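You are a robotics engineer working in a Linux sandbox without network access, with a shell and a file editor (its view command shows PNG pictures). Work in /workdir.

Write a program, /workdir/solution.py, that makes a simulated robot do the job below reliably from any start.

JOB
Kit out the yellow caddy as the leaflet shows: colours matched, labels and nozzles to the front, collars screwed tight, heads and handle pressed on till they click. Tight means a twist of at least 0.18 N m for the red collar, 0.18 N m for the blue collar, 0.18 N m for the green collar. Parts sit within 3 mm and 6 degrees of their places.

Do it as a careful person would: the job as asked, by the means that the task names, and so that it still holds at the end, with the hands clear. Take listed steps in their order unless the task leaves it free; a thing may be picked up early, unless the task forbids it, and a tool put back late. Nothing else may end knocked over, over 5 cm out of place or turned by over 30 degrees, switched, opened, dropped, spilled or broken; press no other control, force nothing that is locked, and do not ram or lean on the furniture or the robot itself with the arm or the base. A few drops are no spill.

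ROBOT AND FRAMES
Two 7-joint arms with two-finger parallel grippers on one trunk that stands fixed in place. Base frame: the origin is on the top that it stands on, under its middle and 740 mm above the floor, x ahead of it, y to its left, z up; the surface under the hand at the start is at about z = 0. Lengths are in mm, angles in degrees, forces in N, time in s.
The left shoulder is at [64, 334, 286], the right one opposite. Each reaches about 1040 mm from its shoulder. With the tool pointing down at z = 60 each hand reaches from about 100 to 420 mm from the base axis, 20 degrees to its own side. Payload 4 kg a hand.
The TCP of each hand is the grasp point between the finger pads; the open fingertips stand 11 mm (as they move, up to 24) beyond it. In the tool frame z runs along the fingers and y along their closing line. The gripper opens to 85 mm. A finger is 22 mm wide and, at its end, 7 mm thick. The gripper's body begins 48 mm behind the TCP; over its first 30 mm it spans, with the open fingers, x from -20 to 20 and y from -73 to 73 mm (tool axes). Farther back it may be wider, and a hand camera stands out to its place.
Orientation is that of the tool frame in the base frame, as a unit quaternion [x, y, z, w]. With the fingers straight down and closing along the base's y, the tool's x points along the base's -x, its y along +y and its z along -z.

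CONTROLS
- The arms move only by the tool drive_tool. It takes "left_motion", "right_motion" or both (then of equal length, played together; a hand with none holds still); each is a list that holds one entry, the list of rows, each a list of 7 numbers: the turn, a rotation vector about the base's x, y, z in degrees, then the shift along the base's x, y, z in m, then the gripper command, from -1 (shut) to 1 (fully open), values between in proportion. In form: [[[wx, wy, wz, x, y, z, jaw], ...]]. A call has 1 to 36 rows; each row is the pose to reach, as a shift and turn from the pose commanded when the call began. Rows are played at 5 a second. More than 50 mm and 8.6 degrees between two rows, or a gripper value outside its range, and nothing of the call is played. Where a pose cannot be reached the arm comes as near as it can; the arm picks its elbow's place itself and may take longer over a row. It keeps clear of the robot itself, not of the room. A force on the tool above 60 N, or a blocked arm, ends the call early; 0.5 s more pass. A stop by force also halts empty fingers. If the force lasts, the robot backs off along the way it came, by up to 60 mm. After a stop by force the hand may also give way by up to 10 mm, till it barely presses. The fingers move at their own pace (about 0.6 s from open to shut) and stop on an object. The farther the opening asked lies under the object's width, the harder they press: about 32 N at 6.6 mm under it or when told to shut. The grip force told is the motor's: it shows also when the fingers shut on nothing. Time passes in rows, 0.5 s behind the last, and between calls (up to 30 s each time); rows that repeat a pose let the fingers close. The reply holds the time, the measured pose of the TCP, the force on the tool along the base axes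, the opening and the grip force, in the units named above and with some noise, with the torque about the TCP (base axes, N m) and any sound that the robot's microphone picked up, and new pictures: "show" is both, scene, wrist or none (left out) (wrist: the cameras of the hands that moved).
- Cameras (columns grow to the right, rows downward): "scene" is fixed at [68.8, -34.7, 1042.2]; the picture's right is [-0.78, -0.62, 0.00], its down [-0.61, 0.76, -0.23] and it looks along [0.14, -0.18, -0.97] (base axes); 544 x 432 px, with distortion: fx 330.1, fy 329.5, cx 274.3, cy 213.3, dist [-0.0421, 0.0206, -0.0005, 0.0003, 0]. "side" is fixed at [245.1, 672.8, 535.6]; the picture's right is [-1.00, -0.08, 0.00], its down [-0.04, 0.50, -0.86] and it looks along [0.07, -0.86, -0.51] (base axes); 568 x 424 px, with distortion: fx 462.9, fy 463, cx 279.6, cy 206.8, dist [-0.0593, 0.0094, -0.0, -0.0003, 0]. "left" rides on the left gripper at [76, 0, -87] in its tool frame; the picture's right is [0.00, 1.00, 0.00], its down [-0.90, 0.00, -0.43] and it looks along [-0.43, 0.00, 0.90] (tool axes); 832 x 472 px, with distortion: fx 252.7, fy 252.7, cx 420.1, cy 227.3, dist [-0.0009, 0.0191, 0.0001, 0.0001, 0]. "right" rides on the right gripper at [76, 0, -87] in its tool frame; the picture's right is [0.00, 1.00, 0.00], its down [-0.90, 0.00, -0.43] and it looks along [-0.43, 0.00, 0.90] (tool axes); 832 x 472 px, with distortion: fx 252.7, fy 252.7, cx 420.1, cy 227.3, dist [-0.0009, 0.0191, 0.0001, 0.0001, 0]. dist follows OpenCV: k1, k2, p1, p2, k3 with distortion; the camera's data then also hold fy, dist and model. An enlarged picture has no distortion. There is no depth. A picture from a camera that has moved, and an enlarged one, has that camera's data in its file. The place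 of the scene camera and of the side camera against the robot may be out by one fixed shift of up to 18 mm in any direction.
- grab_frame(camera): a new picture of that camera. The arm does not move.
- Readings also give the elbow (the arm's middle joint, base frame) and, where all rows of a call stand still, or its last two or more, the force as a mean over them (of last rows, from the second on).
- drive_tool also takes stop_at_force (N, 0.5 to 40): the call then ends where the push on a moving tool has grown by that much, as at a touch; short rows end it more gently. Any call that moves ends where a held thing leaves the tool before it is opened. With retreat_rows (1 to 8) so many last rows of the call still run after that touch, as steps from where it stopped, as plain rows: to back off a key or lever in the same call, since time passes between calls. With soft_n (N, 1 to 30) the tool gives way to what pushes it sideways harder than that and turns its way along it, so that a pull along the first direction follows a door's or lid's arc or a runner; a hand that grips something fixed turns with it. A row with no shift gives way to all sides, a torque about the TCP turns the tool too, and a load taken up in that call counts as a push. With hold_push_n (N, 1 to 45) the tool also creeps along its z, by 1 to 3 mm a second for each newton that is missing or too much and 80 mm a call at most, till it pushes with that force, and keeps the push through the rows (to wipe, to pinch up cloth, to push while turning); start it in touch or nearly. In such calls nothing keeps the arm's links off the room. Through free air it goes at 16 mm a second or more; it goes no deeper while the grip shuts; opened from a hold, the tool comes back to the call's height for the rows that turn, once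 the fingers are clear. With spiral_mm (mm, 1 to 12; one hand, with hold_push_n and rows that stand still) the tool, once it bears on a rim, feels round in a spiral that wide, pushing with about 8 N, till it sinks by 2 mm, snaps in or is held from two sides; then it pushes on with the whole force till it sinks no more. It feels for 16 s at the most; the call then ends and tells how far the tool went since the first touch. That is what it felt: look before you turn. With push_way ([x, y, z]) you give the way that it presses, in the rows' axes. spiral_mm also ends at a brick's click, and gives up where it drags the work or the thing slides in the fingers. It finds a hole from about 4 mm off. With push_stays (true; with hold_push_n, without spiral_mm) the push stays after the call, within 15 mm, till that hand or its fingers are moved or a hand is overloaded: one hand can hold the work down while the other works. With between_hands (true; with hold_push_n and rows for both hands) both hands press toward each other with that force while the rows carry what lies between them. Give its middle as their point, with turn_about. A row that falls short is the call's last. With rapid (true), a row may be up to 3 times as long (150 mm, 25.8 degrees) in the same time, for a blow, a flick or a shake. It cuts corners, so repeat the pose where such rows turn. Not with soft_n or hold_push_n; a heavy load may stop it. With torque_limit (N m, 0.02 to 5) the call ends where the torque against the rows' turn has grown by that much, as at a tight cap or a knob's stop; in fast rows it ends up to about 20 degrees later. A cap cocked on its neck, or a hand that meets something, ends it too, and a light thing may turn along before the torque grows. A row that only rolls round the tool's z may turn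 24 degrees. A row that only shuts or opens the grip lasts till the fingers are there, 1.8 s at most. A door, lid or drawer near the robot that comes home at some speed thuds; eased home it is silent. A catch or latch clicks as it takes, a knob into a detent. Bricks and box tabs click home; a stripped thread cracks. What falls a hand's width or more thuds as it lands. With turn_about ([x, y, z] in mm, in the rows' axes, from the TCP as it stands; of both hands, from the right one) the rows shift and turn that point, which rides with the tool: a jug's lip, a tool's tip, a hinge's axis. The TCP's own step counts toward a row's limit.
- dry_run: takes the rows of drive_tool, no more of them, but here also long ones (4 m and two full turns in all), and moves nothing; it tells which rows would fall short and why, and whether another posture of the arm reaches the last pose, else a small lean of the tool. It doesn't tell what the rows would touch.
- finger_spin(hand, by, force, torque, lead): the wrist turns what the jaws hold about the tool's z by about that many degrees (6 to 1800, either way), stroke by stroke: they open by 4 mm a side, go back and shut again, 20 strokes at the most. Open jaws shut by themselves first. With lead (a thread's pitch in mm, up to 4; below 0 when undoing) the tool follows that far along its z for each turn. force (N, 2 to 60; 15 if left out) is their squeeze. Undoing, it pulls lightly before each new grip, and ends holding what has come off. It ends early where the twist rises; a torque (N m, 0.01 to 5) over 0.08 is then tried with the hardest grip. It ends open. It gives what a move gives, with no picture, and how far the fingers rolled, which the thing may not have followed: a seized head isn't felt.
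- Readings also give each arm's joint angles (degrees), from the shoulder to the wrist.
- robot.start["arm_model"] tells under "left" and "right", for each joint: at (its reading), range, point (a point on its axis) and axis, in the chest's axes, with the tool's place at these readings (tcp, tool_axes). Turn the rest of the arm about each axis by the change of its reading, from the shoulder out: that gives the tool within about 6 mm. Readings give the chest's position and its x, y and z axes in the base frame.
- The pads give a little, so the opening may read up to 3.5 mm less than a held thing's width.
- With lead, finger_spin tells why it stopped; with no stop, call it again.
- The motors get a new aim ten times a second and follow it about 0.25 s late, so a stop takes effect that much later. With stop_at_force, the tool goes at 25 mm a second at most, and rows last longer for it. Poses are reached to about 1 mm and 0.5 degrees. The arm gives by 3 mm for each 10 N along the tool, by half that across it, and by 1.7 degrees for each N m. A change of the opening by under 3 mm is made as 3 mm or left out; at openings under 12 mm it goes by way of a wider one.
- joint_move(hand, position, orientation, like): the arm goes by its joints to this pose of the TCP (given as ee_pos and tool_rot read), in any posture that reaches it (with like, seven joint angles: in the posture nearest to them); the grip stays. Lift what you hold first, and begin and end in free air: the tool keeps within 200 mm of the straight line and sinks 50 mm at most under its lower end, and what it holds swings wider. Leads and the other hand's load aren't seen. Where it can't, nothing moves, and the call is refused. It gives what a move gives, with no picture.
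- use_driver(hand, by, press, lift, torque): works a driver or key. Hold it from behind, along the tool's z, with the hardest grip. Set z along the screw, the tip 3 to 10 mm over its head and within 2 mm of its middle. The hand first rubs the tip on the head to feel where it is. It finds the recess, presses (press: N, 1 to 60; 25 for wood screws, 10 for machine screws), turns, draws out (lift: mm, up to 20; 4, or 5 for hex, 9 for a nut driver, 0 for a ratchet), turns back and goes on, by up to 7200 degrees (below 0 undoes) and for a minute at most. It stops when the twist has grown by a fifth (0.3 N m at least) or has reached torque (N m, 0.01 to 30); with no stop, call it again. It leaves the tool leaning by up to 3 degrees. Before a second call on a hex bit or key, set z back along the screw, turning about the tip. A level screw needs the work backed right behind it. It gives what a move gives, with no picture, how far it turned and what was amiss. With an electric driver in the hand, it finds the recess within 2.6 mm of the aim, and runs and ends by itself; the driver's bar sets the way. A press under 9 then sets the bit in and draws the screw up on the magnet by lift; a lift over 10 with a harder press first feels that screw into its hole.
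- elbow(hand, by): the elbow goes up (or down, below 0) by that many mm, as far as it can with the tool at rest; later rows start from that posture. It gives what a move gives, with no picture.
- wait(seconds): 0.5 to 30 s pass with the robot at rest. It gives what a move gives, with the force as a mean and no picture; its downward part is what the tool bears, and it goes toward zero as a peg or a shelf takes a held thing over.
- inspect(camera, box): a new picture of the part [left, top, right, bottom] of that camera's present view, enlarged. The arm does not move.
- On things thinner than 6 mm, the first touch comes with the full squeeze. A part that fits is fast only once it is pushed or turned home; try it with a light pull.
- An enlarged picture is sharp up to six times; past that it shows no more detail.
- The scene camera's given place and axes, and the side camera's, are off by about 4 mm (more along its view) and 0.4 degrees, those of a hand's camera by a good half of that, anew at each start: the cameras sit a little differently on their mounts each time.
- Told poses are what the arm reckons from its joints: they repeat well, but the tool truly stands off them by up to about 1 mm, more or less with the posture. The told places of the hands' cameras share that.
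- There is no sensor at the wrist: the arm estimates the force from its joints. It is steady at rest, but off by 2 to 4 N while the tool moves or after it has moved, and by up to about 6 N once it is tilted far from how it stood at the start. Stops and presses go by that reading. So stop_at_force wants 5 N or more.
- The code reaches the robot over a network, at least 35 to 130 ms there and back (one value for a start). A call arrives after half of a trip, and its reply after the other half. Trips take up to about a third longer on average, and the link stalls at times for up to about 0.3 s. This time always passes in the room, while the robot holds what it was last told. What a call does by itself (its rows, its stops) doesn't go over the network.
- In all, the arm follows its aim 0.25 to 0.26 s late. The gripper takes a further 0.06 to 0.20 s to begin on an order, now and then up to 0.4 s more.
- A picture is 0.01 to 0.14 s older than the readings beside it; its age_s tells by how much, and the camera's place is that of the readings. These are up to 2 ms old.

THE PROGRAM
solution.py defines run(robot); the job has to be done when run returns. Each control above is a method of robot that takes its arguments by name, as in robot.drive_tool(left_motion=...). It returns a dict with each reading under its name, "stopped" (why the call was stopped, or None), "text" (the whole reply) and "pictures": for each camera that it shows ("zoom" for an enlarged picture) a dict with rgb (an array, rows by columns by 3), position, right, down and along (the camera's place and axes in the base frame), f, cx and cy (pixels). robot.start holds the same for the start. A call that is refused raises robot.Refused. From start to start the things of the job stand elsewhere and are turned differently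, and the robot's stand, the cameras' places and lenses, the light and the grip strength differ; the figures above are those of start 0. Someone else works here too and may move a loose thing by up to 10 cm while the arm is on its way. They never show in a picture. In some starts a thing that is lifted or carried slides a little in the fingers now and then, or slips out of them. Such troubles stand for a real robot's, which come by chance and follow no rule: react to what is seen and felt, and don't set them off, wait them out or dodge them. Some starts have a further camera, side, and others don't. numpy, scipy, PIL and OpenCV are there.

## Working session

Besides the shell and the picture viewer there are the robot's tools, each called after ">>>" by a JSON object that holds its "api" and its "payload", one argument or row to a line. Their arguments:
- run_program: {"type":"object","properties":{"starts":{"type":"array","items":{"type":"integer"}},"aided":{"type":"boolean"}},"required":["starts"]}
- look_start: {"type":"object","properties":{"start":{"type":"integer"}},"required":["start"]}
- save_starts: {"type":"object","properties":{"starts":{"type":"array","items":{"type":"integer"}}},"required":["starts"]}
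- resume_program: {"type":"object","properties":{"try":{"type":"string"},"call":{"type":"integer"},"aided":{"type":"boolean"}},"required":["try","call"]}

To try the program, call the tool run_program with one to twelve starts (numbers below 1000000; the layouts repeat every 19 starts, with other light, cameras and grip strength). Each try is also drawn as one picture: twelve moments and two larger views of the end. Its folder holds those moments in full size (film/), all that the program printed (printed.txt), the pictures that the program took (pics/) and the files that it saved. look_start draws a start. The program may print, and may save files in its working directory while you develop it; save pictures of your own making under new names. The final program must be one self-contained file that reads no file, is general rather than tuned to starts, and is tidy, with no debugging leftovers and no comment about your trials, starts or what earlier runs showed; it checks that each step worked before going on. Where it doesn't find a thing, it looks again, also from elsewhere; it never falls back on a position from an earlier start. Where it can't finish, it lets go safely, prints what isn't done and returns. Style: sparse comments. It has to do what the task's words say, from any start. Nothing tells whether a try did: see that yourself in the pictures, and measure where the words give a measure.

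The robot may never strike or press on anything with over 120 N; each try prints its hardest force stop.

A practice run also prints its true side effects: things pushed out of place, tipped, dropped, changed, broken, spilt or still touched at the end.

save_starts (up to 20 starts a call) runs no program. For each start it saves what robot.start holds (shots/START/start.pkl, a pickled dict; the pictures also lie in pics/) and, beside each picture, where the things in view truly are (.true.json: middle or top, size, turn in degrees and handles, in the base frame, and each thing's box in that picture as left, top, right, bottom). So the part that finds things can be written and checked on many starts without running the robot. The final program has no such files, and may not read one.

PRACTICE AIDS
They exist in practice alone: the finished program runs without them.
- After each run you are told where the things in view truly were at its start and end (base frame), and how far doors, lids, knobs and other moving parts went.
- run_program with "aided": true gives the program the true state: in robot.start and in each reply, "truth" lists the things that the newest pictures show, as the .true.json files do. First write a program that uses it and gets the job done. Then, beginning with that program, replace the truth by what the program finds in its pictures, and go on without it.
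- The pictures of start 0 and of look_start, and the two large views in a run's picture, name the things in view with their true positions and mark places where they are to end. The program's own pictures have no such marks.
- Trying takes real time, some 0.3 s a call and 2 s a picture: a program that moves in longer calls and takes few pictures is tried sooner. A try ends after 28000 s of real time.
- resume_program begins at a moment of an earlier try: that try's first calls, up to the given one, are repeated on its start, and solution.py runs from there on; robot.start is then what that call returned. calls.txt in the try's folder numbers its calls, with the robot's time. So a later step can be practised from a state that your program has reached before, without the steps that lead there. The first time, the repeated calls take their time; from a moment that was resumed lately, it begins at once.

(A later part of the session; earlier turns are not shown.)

```bash
cd /workdir && cat src/45_plan.py src/50_look.py
```

```text
# ---------------------------------------------------------------- planning

HOVER, SKY = 70.0, 320.0


def distances(points, solids, overhangs=True):
    """From points to the nearest of some rounded boxes; without overhangs, the boxes reach down to the ground."""
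    nearest = np.full(points.shape[:-1], np.inf, np.float32)
    for x, y, z0, z1, hx, hy, r in solids:
        u, v = np.abs(points[..., 0] - x) - hx + r, np.abs(points[..., 1] - y) - hy + r
        flat = np.hypot(np.maximum(u, 0), np.maximum(v, 0)) + np.minimum(np.maximum(u, v), 0) - r
        tall = np.maximum(points[..., 2] - z1, z0 - points[..., 2]) if overhangs else points[..., 2] - z1
        nearest = np.minimum(nearest, np.hypot(np.maximum(flat, 0), np.maximum(tall, 0)) + np.minimum(np.maximum(flat, tall), 0))
    return nearest


def tightness(clearance, margin):
    return 30 * ramp(clearance, margin, 0) ** 2 + (clearance < 1) * (NEVER - 100 * np.minimum(clearance, 1))


@functools.cache
def grasps(kind):
    """The ways to take a part: tool poses in its frame, its widths there, the openings to come with, costs."""
    found = []
    for point, axis, width, depths, cost in kind.grips:
        square = np.eye(4)
        down = -EZ if abs(axis[2]) < 0.5 else EX
        square[:3, :3] = np.c_[np.cross(axis, down), axis, down]
        for rank, depth in enumerate(depths):
            poses = np.array([shift(*point) @ turn(axis, tilt) @ square @ turn(EZ, side) @ shift(z=depth - fingertip(width))
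                              for tilt in np.arange(0, 360, 7.5) for side in (0, 180)])
            for spare, extra in ((16, 0), (8, 25)):
                opening = min(width + spare, WIDEST)
                balls = np.vstack([gripper_balls(width)[24:], *(gripper_balls(opening) - [0, 0, z, 0] for z in (0, 12, 25, 40))])
                clearance = (distances(apply_each(poses, balls[:, :3]), kind.solids) - balls[:, 3]).min(1)
                found += [(pose, width, opening, cost + extra + 12 * rank + tightness(room, 3.5))
                          for pose, room in zip(poses, clearance) if room >= 1]
    return tuple(map(np.array, zip(*found)))


def likenesses(kind, pose):
    """The poses that put a part in the same place, as far as the job is concerned."""
    if kind.round and lean(pose[:3, 2]) > 2:
        pose = pose @ turn(EZ, heading(pose[2]) + 90)
    count = 1 if kind is BOTTLE else kind.turns
    return np.array([pose @ turn(EZ, 360 * k / count) for k in range(count)])


def leeway(kind):
    """How a part may lie off its seat when it is let go, with costs: a loose fit slides in by itself."""
    loose = [(shift(z=rise + 20) @ turn(EX, tilt) @ shift(z=-20), 60 + 2 * rise) for rise in (3, 12) for tilt in (-3.5, 3.5)]
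    return [(np.eye(4), 0), *(loose if kind is PUMICE else ())]


def cheapest_path(costs, jumps):
    """One column for each row of costs, where going from one column to the next costs as in jumps."""
    totals = list(itertools.accumulate(costs, lambda total, row: row + (total + jumps).min(1)))
    path = [totals.pop().argmin()]
    while totals:
        path.insert(0, (totals.pop() + jumps[path[0]]).argmin())


class Bench:
    """Finds room for the hands among the known things."""

    def __init__(self, hands, things):
        self.hands, self.things = hands, things
        self.ground = np.array([hand.linkage.shoulder[:2] + corner for hand in hands for corner in ((-150, -70), (-150, 70))])
        self.sides = np.array([hand.pose[1, 3] + side for hand in hands for side in (-75, 75)])
        self.fence = np.array([[0.0, 0.0, 0.0]])

    def others(self, *things):
        return [thing for thing in self.things if thing.pose is not None and thing not in things]

    def widen(self):
        """The ground among the job's things is known to be free; what lies beyond is kept at a distance."""
        self.ground = np.vstack([self.ground, *(apply(thing.pose, thing.kind.hull)[:, :2] for thing in self.others())])
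        self.fence = ConvexHull(self.ground).equations

    def crowding(self, poses, balls, margin, skip=()):
        """The cost of these balls' nearness to the table, the things and the unknown, at each pose."""
        points, radii = apply_each(poses, balls[:, :3]).astype(np.float32), balls[:, 3]
        cost = tightness((points[..., 2] - radii).min(1), margin)
        low, high = (points - radii[:, None]).min(1) - margin, (points + radii[:, None]).max(1) + margin
        for thing in self.others(*skip):
            corners = apply(thing.pose, thing.kind.mesh.corners)
            near = (low < corners.max(0)).all(1) & (high > corners.min(0))[:, :2].all(1)
            if near.any():
                away = distances(apply(inverse(thing.pose), points[near]), thing.kind.solids, lean(thing.pose[:3, 2]) > 10)
                cost[near] += tightness((away - radii).min(1), margin)
        beyond = (points[..., :2] @ self.fence[:, :2].T + self.fence[:, 2]).max(2)
        sunk = (np.minimum(1.3 * beyond, 270) + 1.6 * radii - points[..., 2]) * (beyond > 0)
        return cost + (np.maximum(sunk.max(1), 0) / 8) ** 2

    def awkwardness(self, hand, poses):
        """The cost of the arm's strain and of its nearness to the trunk, the parked arm and the bench's ends."""
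        other, joints = self.hands[hand is self.hands[0]], hand.linkage.joints(poses)
        parts = [(np.eye(4), [(0, 0, 0, 135, 68, 68, 68), (-25, 0, 0, 900, 60, 50, 40),
                              *((*each.linkage.shoulder[:2], 0, 335, 48, 48, 48) for each in self.hands),
                              (*other.linkage.shoulder[:2], 235, 770, 64, 64, 64)]),
                 (other.home, [(0, 0, -370, -90, 60, 60, 60), (0, 0, -100, 30, 30, 80, 10), (60, 0, -185, -65, 50, 58, 20),
                               (-170, 0, -400, -230, 170, 60, 20)])]
        balls, elbows = gripper_balls(WIDEST)[24:], hand.linkage.elbows(joints)[:, None]
        points = apply_each(poses, balls[:, :3])
        points = np.hstack([points, elbows + np.array([[0], [0.33], [0.67]]) * (points[:, -1:] - elbows)])
        radii = np.r_[balls[:, 3], 55, 42, 42]
        cost = hand.linkage.strain(joints) + 10 * ramp(np.abs(poses[:, 1, 3] - hand.linkage.shoulder[1]), 450, 700)
        for pose, solids in parts:
            cost += tightness((distances(apply(inverse(pose), points), solids) - radii).min(1), 30)
        for snag in hand.snags:
            cost += 400 * ramp(np.linalg.norm((poses - snag) * [80, 80, 300, 1], axis=(1, 2)), 160, 30)
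        sides = np.r_[self.sides, self.ground[:, 1], hand.home[1, 3] + [-60, 60]]
        beyond = np.max([sides.min() - points[..., 1], points[..., 1] - sides.max(), -130 - points[..., 0]], axis=0) + radii
        return cost + (np.maximum(beyond.max(1) - 20, 0) / 4) ** 2

    def tool_costs(self, hand, thing, pose, local, openings, wanted=True):
        """The costs and the tool poses of some grasps of a thing, for each likeness of its pose."""
        tools = likenesses(thing.kind, pose)[:, None] @ local
        tilt = lean(-tools[..., :3, 2])
        cost = (tilt / 8) ** 2 + tilt / 3 + 400 * tools[..., 2, 1] ** 2
        cost += NEVER * ((tilt > 80) | (np.abs(tools[..., 2, 1]) > 0.36) | np.logical_not(wanted))
        lift = shift(z=max(190 - apply(pose, thing.kind.hull)[:, 2].min(), 50))
        for above, back in ((np.eye(4), 0), (lift, 0), (np.eye(4), HOVER)):
            live = cost < NEVER
            if live.any():
                poses = above @ tools[live] @ shift(z=-back)
                cost[live] += self.awkwardness(hand, poses) + np.abs(hand.linkage.joints(poses) - hand.joints)[:, 6] / 90
        for opening in np.unique(openings):
            balls = np.vstack([gripper_balls(opening), gripper_balls(opening - 8)[:24], gripper_balls(opening) - [0, 0, 30, 0],
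                               gripper_balls(WIDEST) - [0, 0, HOVER, 0]])
            live = (cost < NEVER) & (openings == opening)
            if live.any():
                cost[live] += self.crowding(tools[live], balls, 7, [thing])
        return cost, tools

    def grasp_costs(self, hand, thing, pose, wanted=True, skew=0):
        local, _, openings, _ = grasps(thing.kind)
        cost, tools = self.tool_costs(hand, thing, pose, local @ shift(z=10) @ turn(EX, skew) @ shift(z=-10), openings, wanted)
        best = cost.argmin(0), np.arange(len(local))
        return cost[best], tools[best]

    def picks(self, hand, thing):
        """The cost and the tool pose of each grasp of a thing where it lies; a little askew if it is cramped."""
        cost, tools = self.grasp_costs(hand, thing, thing.pose)
        for skew in (-6, 6, -11, 11) if cost.min() > 200 else ():
            other, skewed = self.grasp_costs(hand, thing, thing.pose, skew=skew)
            other += 150 + 10 * abs(skew)
            cost, tools = np.minimum(cost, other), np.where((other < cost)[:, None, None], skewed, tools)
        for user, tool in thing.tried:
            unlike = np.abs(tools - tool)[:, :3].max(1)
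            cost += (user is hand) * (unlike[:, 3] < 40) * (30 + 60 * (unlike[:, :3].max(1) < 0.15))
        return cost, tools

    def puts(self, hand, thing, goal):
        return np.min([self.grasp_costs(hand, thing, goal @ off)[0] + extra for off, extra in leeway(thing.kind)], axis=0)

    def landing(self, hand, goal):
        """The cost of putting what the hand holds at goal, and the pose against goal that suits best."""
        options = []
        for off, extra in leeway(hand.held.kind):
            cost, tools = self.tool_costs(hand, hand.held, goal @ off, inverse(hand.hold)[None], np.minimum([hand.width + 8], WIDEST))
            options.append((cost.min() + extra, inverse(goal) @ tools[cost.argmin(), 0] @ hand.hold))
        return min(options, key=lambda option: option[0])

    def carriage(self, thing, goal, hand, number, tool):
        """The cost of the way to goal with a thing in one of its grasps."""
        trial = copy.copy(self)
        trial.hands = [copy.copy(each) for each in self.hands]
        hand, (local, width, _, _) = trial.hands[self.hands.index(hand)], (column[number] for column in grasps(thing.kind))
        hand.held, hand.hold, hand.width, hand.pose = thing, inverse(local), width, shift(z=60) @ tool
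        hand.joints = hand.linkage.joints(hand.pose[None])[0]
        return trial.route(hand, shift(z=60) @ goal @ trial.landing(hand, goal)[1] @ local)[0]

    def transfer(self, thing, goal, direct):
        """The best hand, grasp and tool pose to bring a thing to goal, or to a stop from which it can get there."""
        base = grasps(thing.kind)[3]
        picks = {hand: self.picks(hand, thing) for hand in self.hands}
        ends = {hand: self.puts(hand, thing, goal) for hand in self.hands}

        def best(puts, extra, stop):
            costs = {hand: base + picks[hand][0] + puts[hand] + extra for hand in self.hands}
            return [(cost.min(), hand, cost.argmin(), picks[hand][1][cost.argmin()], stop) for hand, cost in costs.items()]

        def carried(plans):
            return [(cost + self.carriage(thing, goal if stop is None else stop, *grasp), *grasp, stop)
                    for cost, *grasp, stop in sorted(plans, key=lambda plan: plan[0])[:4] if cost < NEVER]

        plans = carried(best(ends, 0 if direct else NEVER, None))
        if all(plan[0] > 500 for plan in plans):
            detours = []
            for stop in self.stops(thing):
                costs = {hand: self.grasp_costs(hand, thing, stop, np.minimum(picks[hand][0], ends[hand]) < NEVER)[0]
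                         for hand in self.hands}
                detours += best(costs, 50 + min((base + costs[hand] + ends[hand]).min() for hand in self.hands), stop)
            plans += carried(detours)
        cost, *plan = min(plans, key=lambda plan: plan[0], default=[NEVER])
        if cost >= NEVER:
            raise Trouble(f"there is no room to take the {thing.name}")
        return plan

    def stops(self, thing, count=3):
        """Poses in which a thing could be set down on the freest parts of the table."""
        spots = np.array([(x, y, 0.0) for x in range(140, 460, 20) for y in range(-500, 501, 20)])
        room = 25 - (spots[:, :2] @ self.fence[:, :2].T + self.fence[:, 2]).max(1)
        for other in self.others(thing):
            room = np.minimum(room, distances(apply(inverse(other.pose), spots), other.kind.solids) - 30 * (other.kind is CADDY))
        for base in (np.zeros(3), *(hand.linkage.shoulder for hand in self.hands)):
            room = np.minimum(room, np.linalg.norm((spots - base)[:, :2], axis=1) - 110)
        for _ in range(count):
            spot = spots[room.argmax()]
            room[np.linalg.norm(spots - spot, axis=1) < 100] = -np.inf
            for rest in thing.kind.rests[thing.kind.steady]:
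                for yaw in range(0, 360, 360 if thing.kind.round and abs(rest[2, 2]) > 0.99 else 30):
                    pose = upright(*spot, yaw) @ shift(*-apply(rest, thing.kind.mesh.middle)[:2]) @ rest
                    hull = apply(pose, thing.kind.hull)
                    if all(distances(apply(inverse(o.pose), hull), o.kind.solids).min() > 12 for o in self.others(thing)):
                        yield pose

    def route(self, hand, goal):
        """The cost and the poses of the best way across from above the hand to above goal."""
        start, balls, part = hand.pose, gripper_balls(hand.width), np.linspace(0, 1, 25)
        if hand.held:
            hull = apply(hand.hold, hand.held.kind.hull)
            balls = np.vstack([balls, np.c_[hull, np.full(len(hull), 3)]])
        (tip, yaw), (last_tip, last_yaw) = tipping(start), tipping(goal)
        centre = hand.linkage.shoulder[:2] @ [1, 1j]
        a, b = (pose[:2, 3] @ [1, 1j] - centre for pose in (start, goal))
        straight = a + part * (b - a)
        tracks = centre + np.array([straight, straight + 0.3 * abs(b - a) * np.sin(np.pi * part), a * (b / a) ** part])
        rises = np.array([shift(z=z) for z in range(0, 300, 20)])
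        jumps = ((rises[:, None, 2, 3] - rises[:, 2, 3]) / 20) ** 4
        routes = []
        for twist, track in itertools.product(wrap(last_yaw - yaw) + np.array([0, -360, 360]), tracks):
            poses = np.array([shift(at.real, at.imag, z) @ turn(tip + t * (last_tip - tip)) @ pointing_down(0, 0, 0, yaw + t * twist)
                              for t, at, z in zip(part, track, np.linspace(start[2, 3], goal[2, 3], len(part)))])
            rolls = np.unwrap(np.r_[hand.joints[6], hand.linkage.joints(poses)[:, 6]], period=360)
            if np.abs(rolls).max() <= max(186, abs(rolls[1]) + 2):
                grid = (rises @ poses[:, None]).reshape(-1, 4, 4)
                lowest = (apply_each(grid, balls[:, :3])[..., 2] - balls[:, 3]).min(1)
                costs = (self.awkwardness(hand, grid) + 3 * self.crowding(grid, balls, 40, [hand.held])
                         + grid[:, 2, 3] / 50 + min(abs(b - a) / 20, 8) * ramp(lowest, 180, 0))
                chosen = cheapest_path(costs.reshape(len(part), -1), jumps) + len(rises) * np.arange(len(part))
                # A tight spot at either end has to be put up with.
                tight = costs[chosen] >= NEVER
                ends = np.logical_and.accumulate(tight) | np.logical_and.accumulate(tight[::-1])[::-1]
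                cost = np.linalg.norm(costs[chosen][~ends], 4) + 150 * ends.sum() ** 2
                routes.append((cost + abs(twist) / 20 + np.abs(np.diff(track)).sum() / 100, grid[chosen]))
        return min(routes, key=lambda route: route[0], default=(np.inf, None))

    def viewpoint(self, point, bearing):
        """A hand and a pose from which it sees a point from about that side."""
        tries = list(itertools.product((200, 140), (0, -25, 25, -50, 50, -90, 90), (0, -70, 70, -100, 100), (0, -15, 15)))
        poses = np.array([shift(*point[:2]) @ turn(EZ, bearing + aside) @ shift(away)
                          @ pointing_down(0, 0, SKY, yaw, tilt) @ shift(-LENS[0, 3]) for away, aside, yaw, tilt in tries])
        cost = np.array([(200 - away) / 3 + (aside / 8) ** 2 + abs(tilt) for away, aside, _, tilt in tries])
        cost += self.crowding(poses, gripper_balls(WIDEST), 40)
        costs = np.array([cost + self.awkwardness(hand, poses) + NEVER * bool(hand.held)
                          + np.abs(hand.linkage.joints(poses) - hand.joints)[:, 6] / 15
                          + np.linalg.norm(poses[:, :3, 3] - hand.pose[:3, 3], axis=1) / 40 for hand in self.hands])
        which, best = np.unravel_index(costs.argmin(), costs.shape)
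        if costs[which, best] > 400:
            raise Trouble("no hand can look there")
        return self.hands[which], poses[best]


# ---------------------------------------------------------------- moving about and looking

BENCH_LOW, BENCH_HIGH = np.array([-40, -680]), np.array([620, 700])


def raised(pose, height):
    return shift(z=max(height - pose[2, 3], 0)) @ pose


def toppled(thing):
    return thing.pose is None or lean(thing.pose[:3, 2]) > 15


class Lookout:
    """Moves the hands about and keeps track of where the things are."""

    def __init__(self, robot):
        self.robot = robot
        self.hands = self.left, self.right = Hand(robot, "left"), Hand(robot, "right")
        self.caddy, self.rack = Thing("caddy", CADDY, "yellow"), Thing("parts tray", RACK, "dark")
        self.parts = []
        for name, kind, z in (("bottle", BOTTLE, 0), ("dip tube", TUBE, 140), ("collar", COLLAR, 124), ("head", HEAD, 145.5)):
            self.parts += [Thing(f"{colour} {name}", kind, "white" if kind is TUBE else colour,
                                 seat=shift(k * PITCH, FRONT_ROW, FLOOR + z), base=base)
                           for k, colour, base in zip((-1, 0, 1), COLOURS, self.parts[-3:] or [self.caddy] * 3)]
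        for name, kind, colour, k in (("brush", BRUSH, "orange", -1), ("pumice block", PUMICE, "speckled", 1),
                                      ("handle", HANDLE, "dark", 0)):
            self.parts.append(Thing(name, kind, colour, seat=shift(k * PITCH, BACK_ROW, FLOOR), base=self.caddy))
        self.bench = Bench(self.hands, [self.caddy, self.rack, *self.parts])

    def of(self, *kinds):
        return [thing for kind in kinds for thing in self.bench.things if thing.kind is kind]

    def goal(self, thing):
        return self.caddy.pose @ thing.seat

    def glide(self, hand, goal):
        """Up, across and down to goal. Tells whether there was a way."""
        cost, poses = self.bench.route(hand, goal)
        if cost < NEVER:
            hand.follow([*line(hand.pose, poses[0], 25), *along(poses, 35), *line(poses[-1], goal, 20)])
        return cost < NEVER

    def cross(self, hand, goal):
        """Goes to goal, if need be by way of the open air in front of the arm."""
        if not self.glide(hand, goal):
            before, after = (pointing_down(380, hand.linkage.shoulder[1] / 2, 480, tipping(pose)[1]) for pose in (hand.pose, goal))
            if self.glide(hand, before) or hand.pose[2, 3] > SKY and not hand.held:
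                hand.swing(after)
            if not self.glide(hand, goal):
                hand.snags.append(goal)
                raise Trouble(f"there is no way for the {hand.side} hand")

    def travel(self, hand, goal):
        other = self.hands[hand is self.left]
        if max(gap(other.pose, other.home)) > 15:
            self.cross(other, other.home)
        if max(gap(hand.pose, goal)) > 12:
            self.cross(hand, goal)
        else:
            hand.settle(goal, 1.5)

    def survey(self):
        """Looks over the bench with both hands, finds the things and works out how the cameras sit."""
        views = {hand: hand.panorama() for hand in self.hands}
        for hand, pose in ((self.left, pointing_down(400, 40, 420, 180)), (self.right, pointing_down(340, -280, 400, 90)),
                           (self.right, self.right.home), (self.left, pointing_down(220, 100, 400, -140, -10)),
                           (self.left, pointing_down(400, 0, 420, 0, -12)), (self.left, self.left.home)):
            hand.follow(line(hand.pose, raised(hand.pose, 350), 35))
            hand.swing(pose)
            views[hand] += hand.panorama()
        both = views[self.left] + views[self.right]
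        rest = CADDY, COLLAR, RACK, HEAD, RACK, TUBE, HANDLE, BOTTLE, BRUSH, PUMICE
        for kinds in ((), (CADDY,), rest, rest):
            for thing in self.of(*kinds):
                if thing.pose is None:
                    self.spot(thing, both)
            level = [thing for thing in self.bench.others() if lean(thing.pose[:3, 2]) < 0.1]
            self.left.mount, self.right.mount = calibrate(list(views.values()), level)
        self.spread()
        for thing in self.of(CADDY, RACK):
            self.find(thing)

    def spread(self):
        self.bench.widen()
        side = np.clip(self.bench.ground[:, 1].max() + 20, self.left.linkage.shoulder[1], 540)
        self.left.home = pointing_down(340, side, 420, 0, -10)

    def spot(self, thing, views, near=None, reach=300):
        """Searches pictures for a thing. Tells whether it was found."""
        others = self.bench.others(thing, *(part for part in self.parts if part.aboard and thing is self.caddy))
        guesses = []
        if thing is self.rack:
            guesses = [upright(*head.pose[:2, 3], 0, heading(head.pose[:, 0])) @ shift(k * RACK_PITCH, 20)
                       for head in others if head.kind is HEAD for k in (-1, 0, 1)]
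            collars = [other.pose[:2, 3] for other in others if other.kind is COLLAR]
            guesses += [upright(*a, 0, heading(b - a)) @ inverse(shift(*place))
                        for a, b in itertools.permutations(collars, 2) for place in HOLDERS[COLLAR][:2]]
        elif self.rack.pose is not None:
            guesses = [self.rack.pose @ shift(*place, RACK_TOP) @ thing.kind.rests[0] for place in HOLDERS.get(thing.kind, ())]
            guesses = [pose for pose in guesses if all(gap(pose, other.pose)[0] > 15 for other in others)]
        if near is not None and thing.seat is not None:
            guesses += [shift(z=z) @ self.goal(thing) for z in (0, 8, 16)]
        score, match = best_match(thing, guesses, views, others)
        if score < 1.15 * SURE:
            low, high = BENCH_LOW, BENCH_HIGH
            if near is not None:
                low, high = np.maximum(low, near[:2] - reach), np.minimum(high, near[:2] + reach)
            score, match = max((score, match), search(thing, views, others, low, high), key=lambda pair: pair[0])
        if score < SURE:
            return False
        self.note(thing, match.pose)
        self.read_label(thing, views)
        return True

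    def note(self, thing, pose):
        if thing.pose is None or max(gap(thing.pose, pose)) > 15:
            thing.label_seen = None
        if thing is self.caddy and thing.pose is not None:
            for part in self.parts:
                if part.aboard:
                    part.pose = pose @ inverse(thing.pose) @ part.pose
        thing.pose = pose
        if thing.seat is not None and self.caddy.pose is not None:
            x, y, z = apply(inverse(self.goal(thing)), pose[:3, 3])
            thing.aboard = np.hypot(x, y) < 7 and -6 < z < 22 and lean(pose[:3, 2]) < 15

    def confirm(self, thing, views, play=SLIDING):
        """Tells whether a thing is about where it was, and notes just where."""
        others = self.bench.others(thing)

        def tried(guess):
            match = fitted(guess, views, others, play, widths=(3, 1.5, 0.8, 0.5))
            return support(match, views, others), match

        score, match = tried(thing)
        if score < CLEAR and not thing.aboard:
            score, match = first([(score + 0.04, match), *map(tried, neighbours(thing)[:-1])], 1)[0]
        if score >= SURE:
            self.note(thing, match.pose)
        return score >= SURE

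    def look(self, point, bearing, radius=None):
        """Pictures of a point from about that side; none where no hand gets there."""
        try:
            hand, pose = self.bench.viewpoint(point, bearing)
        except Trouble:
            return []
        self.travel(hand, pose)
        if not hand.held:
            hand.grip(WIDEST)
        return [hand.snap(point, radius)] if radius else hand.panorama()

    def find(self, thing, again=False):
        """Looks for a thing round where it was last seen, then all over the bench."""
        if thing.pose is not None and not again:
            return
        near = thing.last_seen if thing.pose is None else thing.middle
        places = [np.array([x, y, 0]) for y in (0, -300, 300) for x in (170, 380)]
        for place in places if near is None else [near, *sorted(places, key=lambda p: np.linalg.norm(p - near))]:
            views = []
            for bearing in (60, -60, 180):
                views += self.look(place * [1, 1, 0], bearing)
                if len(views) > 3 and self.spot(thing, views, place):
                    return self.spread()
        raise Trouble(f"the {thing.name} is nowhere to be seen")

    def read_label(self, bottle, views):
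        """Turns a bottle's pose so that its label is on -y. Gives the bearing of the side seen least."""
        if bottle.kind is not BOTTLE or toppled(bottle):
            return None
        sides = [bottle.moved(bottle.pose @ turn(EZ, yaw)) for yaw in (0, 90, 180, 270)]
        coloured, seen = np.transpose([tint(side, views, self.bench.others(bottle), LABEL) for side in sides])
        share = coloured / (seen + 0.1)
        if share.max() > max(0.3, 2.5 * np.sort(share)[-2]):
            bottle.pose, bottle.label_seen = sides[share.argmax()].pose, True
        return heading(-sides[(seen - 3 * coloured).argmin()].pose[:, 1])

    def find_label(self, bottle):
        views = []
        for aside in (30, 30, 0, -30):
            bearing = self.read_label(bottle, views)
            if bearing is None or bottle.label_seen is not None:
                return
            views += self.look(bottle.middle, bearing + aside, 110)
            if views and not self.confirm(bottle, views[-1:]):
                bottle.lose()
                raise Trouble(f"the {bottle.name} is no longer where it was")
        bottle.label_seen = False
        self.read_label(bottle, views)

    def glance(self, hand, view):
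        """Checks on the loose things in a picture. Tells whether one has been moved."""
        views, moved = [view], False
        for thing in self.bench.others(self.rack, hand.held):
            others = self.bench.others(thing)
            if thing.aboard or views[0].shows(apply(thing.pose, thing.kind.hull), others).mean() < 0.5:
                continue
            if support(fitted(thing, views[:1], others, SLIDING / 4, widths=(2, 1)), views[:1], others) < 0.85 * SURE:
                views[1:] = views[1:] or hand.panorama()
                before = copy.copy(thing)
                if self.spot(thing, views, thing.middle, 140) and np.linalg.norm(thing.middle - before.middle) > 8:
                    moved = True
                else:
                    vars(thing).update(vars(before))
        return moved
```

```bash
cd /workdir && cat src/55_job.py
```

```text
# ---------------------------------------------------------------- the job

STEPS = (BOTTLE,), (TUBE,), (COLLAR,), (HEAD,), (BRUSH, PUMICE), (HANDLE,)
# Heights above its seat at which a part meets what takes it, has surely gone in, and rests before it is made fast.
MOUTH = {BOTTLE: 31, TUBE: 128, COLLAR: 46, HEAD: 25, BRUSH: 33, PUMICE: 33, HANDLE: 45}
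INSIDE = {BOTTLE: 20, TUBE: 17, COLLAR: 13, HEAD: 20.5, BRUSH: 22, PUMICE: 22, HANDLE: 28}
LOOSE = {COLLAR: 8, HEAD: 16, HANDLE: 10}
TWIST = 0.3
IN_HAND, SLIPPED = np.array([[0.2, 0.5, 0.2, 2, 0.7, 2], [0.3, 0.5, 1.5, 2, 4, 2]])
IN_SEAT = np.array([0.4, 0.4, 4, 0.3, 0.3, 6])


class Job(Lookout):

    def __init__(self, robot):
        super().__init__(robot)
        self.origin = None

    def take(self, thing, direct):
        """Grasps a thing. Gives the hand, and where to set the thing down if it doesn't go straight to its seat."""
        for _ in range(6):
            self.find(thing)
            self.find_label(thing)
            ready = direct and (thing.kind is not BOTTLE or thing.label_seen)
            hand, number, tool, stop = self.bench.transfer(thing, self.goal(thing), ready)
            local, width, opening, _ = (column[number] for column in grasps(thing.kind))
            planned, hover, views = thing.pose, tool @ shift(z=-HOVER), []
            if gap(hand.pose, hover)[0] > 80:
                self.travel(hand, raised(hover, 280))
                hand.grip(WIDEST)
                views.append(hand.snap(thing.middle, 200))
                if self.glance(hand, views[0]):
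                    continue
            self.travel(hand, hover)
            hand.grip(WIDEST)
            close = [hand.snap(apply(tool, 25 * EZ), 50 + min(thing.kind.mesh.radius, 80) / 2)]
            if lean(thing.pose[:3, 2]) > 5:
                self.confirm(thing, views + close, FREE / 3)
            if not (self.inspect if thing.aboard else self.confirm)(thing, close):
                thing.lose()
                continue
            if max(gap(planned, thing.pose)) > 5:
                continue
            tool = thing.pose @ inverse(planned) @ tool
            thing.tried.append((hand, tool))
            hand.grip(opening)
            hand.settle(tool @ shift(z=-HOVER), 1.5)
            if not hand.feel(tool, 12) and gap(hand.pose, tool)[0] < 4:
                hand.settle(tool, 1)
                hand.grip(0)
                if abs(hand.width - width) < 2.5 + width / 20:
                    # The jaws square the part up, so only errors along their faces remain.
                    error = difference(np.eye(4), inverse(hand.pose) @ tool) * [1, 0, 1, 0, 1, 0]
                    hand.held, hand.hold, self.origin = thing, nudged(np.eye(4), error) @ inverse(local), thing.pose
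                    return hand, stop
                hand.grip(opening)
            self.back_off(hand)
        raise Trouble(f"the {thing.name} could not be taken")

    @staticmethod
    def back_off(hand):
        hand.follow(line(hand.pose, hand.pose @ shift(z=-HOVER), 12))

    def let_go(self, hand):
        hand.held = None
        hand.grip(hand.width + 12)
        self.back_off(hand)

    @staticmethod
    def lift(hand):
        hand.held.aboard = False
        hand.follow(line(hand.pose, shift(z=MOUTH[hand.held.kind] + 20) @ hand.pose, 12))

    def check_hold(self, hand, view):
        """Sees how the thing lies in the fingers now: it may have slid down or swung about the closing line."""
        thing, pads = hand.held, view.tool @ shift(z=10)

        def tried(slide, tilt, play):
            guess = thing.moved(shift(z=-slide) @ pads @ turn(EY, tilt) @ inverse(pads) @ view.tool @ hand.hold)
            match = fitted(guess, [view], [], play, pads, (2, 1.2, 0.7, 0.4))
            return support(match, [view], []) * (match.middle[2] < thing.middle[2] + 2.5 + abs(tilt) / 2), match

        slips = [tried(slide, tilt, SLIPPED) for slide in (0, 5, 10, 16) for tilt in (0, -8, 8, -16, 16, -26, 26)]
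        score, match = first([tried(0, 0, IN_HAND), *((0.87 * score, match) for score, match in slips)], 1)[0]
        if score > 0.87 * SURE:
            hand.hold, thing.pose = inverse(view.tool) @ match.pose, match.pose

    def line_up(self, hand, place, height):
        """Brings the held thing over its seat, or over another place. Gives the thing's pose there."""
        thing, sure = hand.held, place is not None
        for _ in range(4):
            goal = self.goal(thing) if place is None else place
            cost, spin = self.bench.landing(hand, goal)
            if cost >= NEVER + 300 and place is None:
                raise Trouble(f"the {thing.name} lies badly in the fingers")
            self.travel(hand, shift(z=height) @ goal @ spin @ inverse(hand.hold))
            views = [hand.snap(apply(hand.pose, 35 * EZ), 55)]
            self.check_hold(hand, views[0])
            if place is None:
                views.append(hand.snap(goal[:3, 3] * [1, 1, 0.5], 130))
                sure |= self.confirm(self.caddy, views)
                goal = self.goal(thing)
                if thing.base is not self.caddy and self.confirm(thing.base, views, SLIDING / 10):
                    goal[:2, 3], sure = thing.base.pose[:2, 3], True
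            if not sure:
                self.find(self.caddy, again=True)
                sure = True
            elif max(gap(hand.pose, shift(z=height) @ goal @ spin @ inverse(hand.hold))) < 5:
                return goal @ spin
        raise Trouble(f"the {thing.name} could not be lined up")

    def lower(self, hand, place=None):
        """Lowers the held thing till it rests on its seat, or at another place."""
        thing = hand.held
        mouth = MOUTH[thing.kind] * (place is None or place[2, 2] > 0.9)
        loose = LOOSE.get(thing.kind, 0) * (place is None)
        for attempt in range(3):
            goal = self.line_up(hand, place, mouth + 28)
            tool = goal @ inverse(hand.hold)
            inside = tool[2, 3] + INSIDE[thing.kind]
            hand.settle(shift(z=mouth + 9) @ tool)
            hand.feel(shift(z=loose - 7) @ tool, 7)
            if hand.pose[2, 3] > inside and attempt:
                hand.play([hand.pose] * 2, hold_push_n=8, spiral_mm=4, push_way=[0, 0, -1])
                hand.feel(shift(z=tool[2, 3] + loose - 7 - hand.pose[2, 3]) @ hand.pose, 7)
            if hand.pose[2, 3] < inside:
                return self.note(thing, shift(z=loose) @ goal)
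            hand.follow(line(hand.pose, raised(hand.pose, tool[2, 3] + mouth + 28), 10))
        raise Trouble(f"the {thing.name} does not go in")

    def screw(self, hand):
        collar, hand.held = hand.held, None
        if collar.fast:
            # It went tight above its seat: back it off so that the thread takes anew.
            hand.read(self.robot.finger_spin(hand=hand.side, by=-400, force=30, torque=1.5 * TWIST, lead=-4))
        for _ in range(2):
            reply = hand.read(self.robot.finger_spin(hand=hand.side, by=1200, force=20, torque=TWIST, lead=4))
            if reply["stopped"]:
                break
        hand.jaw, collar.pose, collar.fast = hand.width, self.goal(collar), "torque asked" in (reply["stopped"] or "")
        self.back_off(hand)

    def press(self, hand):
        """Presses a part home as it is held, and where that is not enough, with the shut fingertips."""
        thing = hand.held
        thing.fast = hand.push(25) or thing.fast
        self.let_go(hand)
        if not thing.fast and lean(-hand.pose[:3, 2]) < 25:
            hand.grip(0)
            top = apply(self.goal(thing), thing.kind.mesh.high * EZ)
            tool = shift(*top - apply(hand.pose, fingertip(0) * EZ)) @ hand.pose
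            hand.settle(shift(z=30) @ tool, 1)
            hand.feel(shift(z=-4) @ tool, 7)
            thing.fast = hand.push(45) or hand.pose[2, 3] < tool[2, 3] + 2
            self.back_off(hand)

    def sits_right(self, thing):
        return any(distance < 3 and (angle < 5 or thing.kind.round and lean(thing.pose[:3, 2]) < 5)
                   for goal in likenesses(thing.kind, self.goal(thing)) for distance, angle in [gap(thing.pose, goal)])

    def inspect(self, thing, views):
        """Measures how a part sits in the caddy. Tells whether it is seen there."""
        others, goal = self.bench.others(thing), self.goal(thing)
        yaw = heading((inverse(goal) @ thing.pose)[:, 0])
        guesses = [thing.moved(goal @ upright(0, 0, z, yaw)) for z in sorted({0, 5, LOOSE.get(thing.kind, 0)})]
        matches = [fitted(guess, views, others, IN_SEAT, goal, (2.5, 1.5, 0.8, 0.5)) for guess in guesses]
        score, match = first([(support(match, views, others) - 0.01 * k, match) for k, match in enumerate(matches)], 1)[0]
        if score >= SURE:
            thing.pose = match.pose
        return score >= SURE

    def install(self, thing):
        """Brings a part to its seat, makes it fast and checks it, or gets it one grasp nearer to that."""
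        self.find(thing)
        self.find_label(thing)
        if not (thing.fast and self.sits_right(thing)):
            hand, stop = self.take(thing, True)
            if thing.aboard and thing.kind in LOOSE and stop is None:
                goal = shift(z=thing.pose[2, 3] - self.goal(thing)[2, 3]) @ self.goal(thing)
                hand.settle(min(likenesses(thing.kind, goal), key=lambda pose: gap(pose, thing.pose)[1]) @ inverse(hand.hold), 1.5)
            else:
                self.lift(hand)
                self.lower(hand, stop)
            if not thing.aboard or lean(-hand.pose[:3, 2]) > {COLLAR: 3, HEAD: 25, HANDLE: 25}.get(thing.kind, 90):
                return self.let_go(hand)
            {COLLAR: self.screw, HEAD: self.press, HANDLE: self.press}.get(thing.kind, self.let_go)(hand)
            hand.grip(WIDEST)
            views = [hand.snap(apply(hand.pose, (HOVER + 30) * EZ), radius) for radius in (60, 130)]
            self.confirm(self.caddy, views)
            if not self.inspect(thing, views):
                return thing.lose()
        thing.done = thing.fast and self.sits_right(thing)

    def make_room(self, thing):
        """Sets a thing aside where the finished sprayers would leave no room to take it."""
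        self.find(thing)
        later = copy.copy(self.bench)
        later.things = [self.caddy, self.rack, *(part.moved(self.goal(part)) for part in self.of(BOTTLE, HEAD))]
        if min(later.grasp_costs(hand, thing, thing.pose)[0].min() for hand in self.hands) > 100:
            hand, stop = self.take(thing, False)
            self.lift(hand)
            self.lower(hand, stop)
            self.let_go(hand)

    def review(self, things):
        """Looks at the caddy from its front and checks some of its parts once more."""
        front = heading(-self.caddy.pose[:, 1])
        views = [view for aside in (25, -25) for view in self.look(self.caddy.middle + 70 * EZ, front + aside, 170)]
        if self.confirm(self.caddy, views):
            for thing in things:
                if self.inspect(thing, views):
                    self.read_label(thing, views)
                    thing.done = self.sits_right(thing)

    def recover(self):
        """Puts down what a hand still holds."""
        for hand in self.hands:
            if hand.held and not hand.held.aboard:
                places = [self.origin, *self.bench.stops(hand.held)]
                place = min(places, key=lambda place: self.bench.landing(hand, place)[0])
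                if not self.attempt(self.lower, hand, place) and hand.held:
                    drop = apply(hand.held.pose, hand.held.kind.hull)[:, 2].min()
                    self.attempt(hand.feel, shift(z=-drop - 3) @ hand.pose, 7)
            if hand.held:
                self.attempt(self.let_go, hand)

    def attempt(self, action, *arguments):
        try:
            action(*arguments)
        except (Trouble, self.robot.Refused) as trouble:
            print(f"Setback: {trouble}")
            return False
        return True

    def step(self, things):
        """Installs the parts of one step of the leaflet, the handiest first. Tells whether all are done."""
        tries = dict.fromkeys(things, 0)

        def rank(thing):
            return tries[thing], np.inf if toppled(thing) else np.linalg.norm(thing.middle - self.caddy.middle)

        while pending := [thing for thing in things if not thing.done and tries[thing] < 7]:
            thing = min(pending, key=rank)
            tries[thing] += 1
            if not self.attempt(self.install, thing):
                self.recover()
        return all(thing.done for thing in things)

    def work(self):
        self.survey()
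        for kinds in STEPS:
            if TUBE in kinds:
                for thing in self.of(BRUSH, PUMICE):
                    if not self.attempt(self.make_room, thing):
                        self.recover()
            things = self.of(*kinds)
            if self.step(things) and kinds[0] in (BOTTLE, HEAD, HANDLE):
                self.attempt(self.review, things)
                self.step(things)
            if not all(thing.done for thing in things):
                return


def run(robot):
    job = Job(robot)
    try:
        job.attempt(job.work)
    finally:
        job.recover()
        for hand in job.hands:
            job.attempt(job.cross, hand, hand.home)
    left = [thing.name for thing in job.parts if not thing.done]
    print("Not done: " + ", ".join(left) if left else "The caddy is kitted out.")
```

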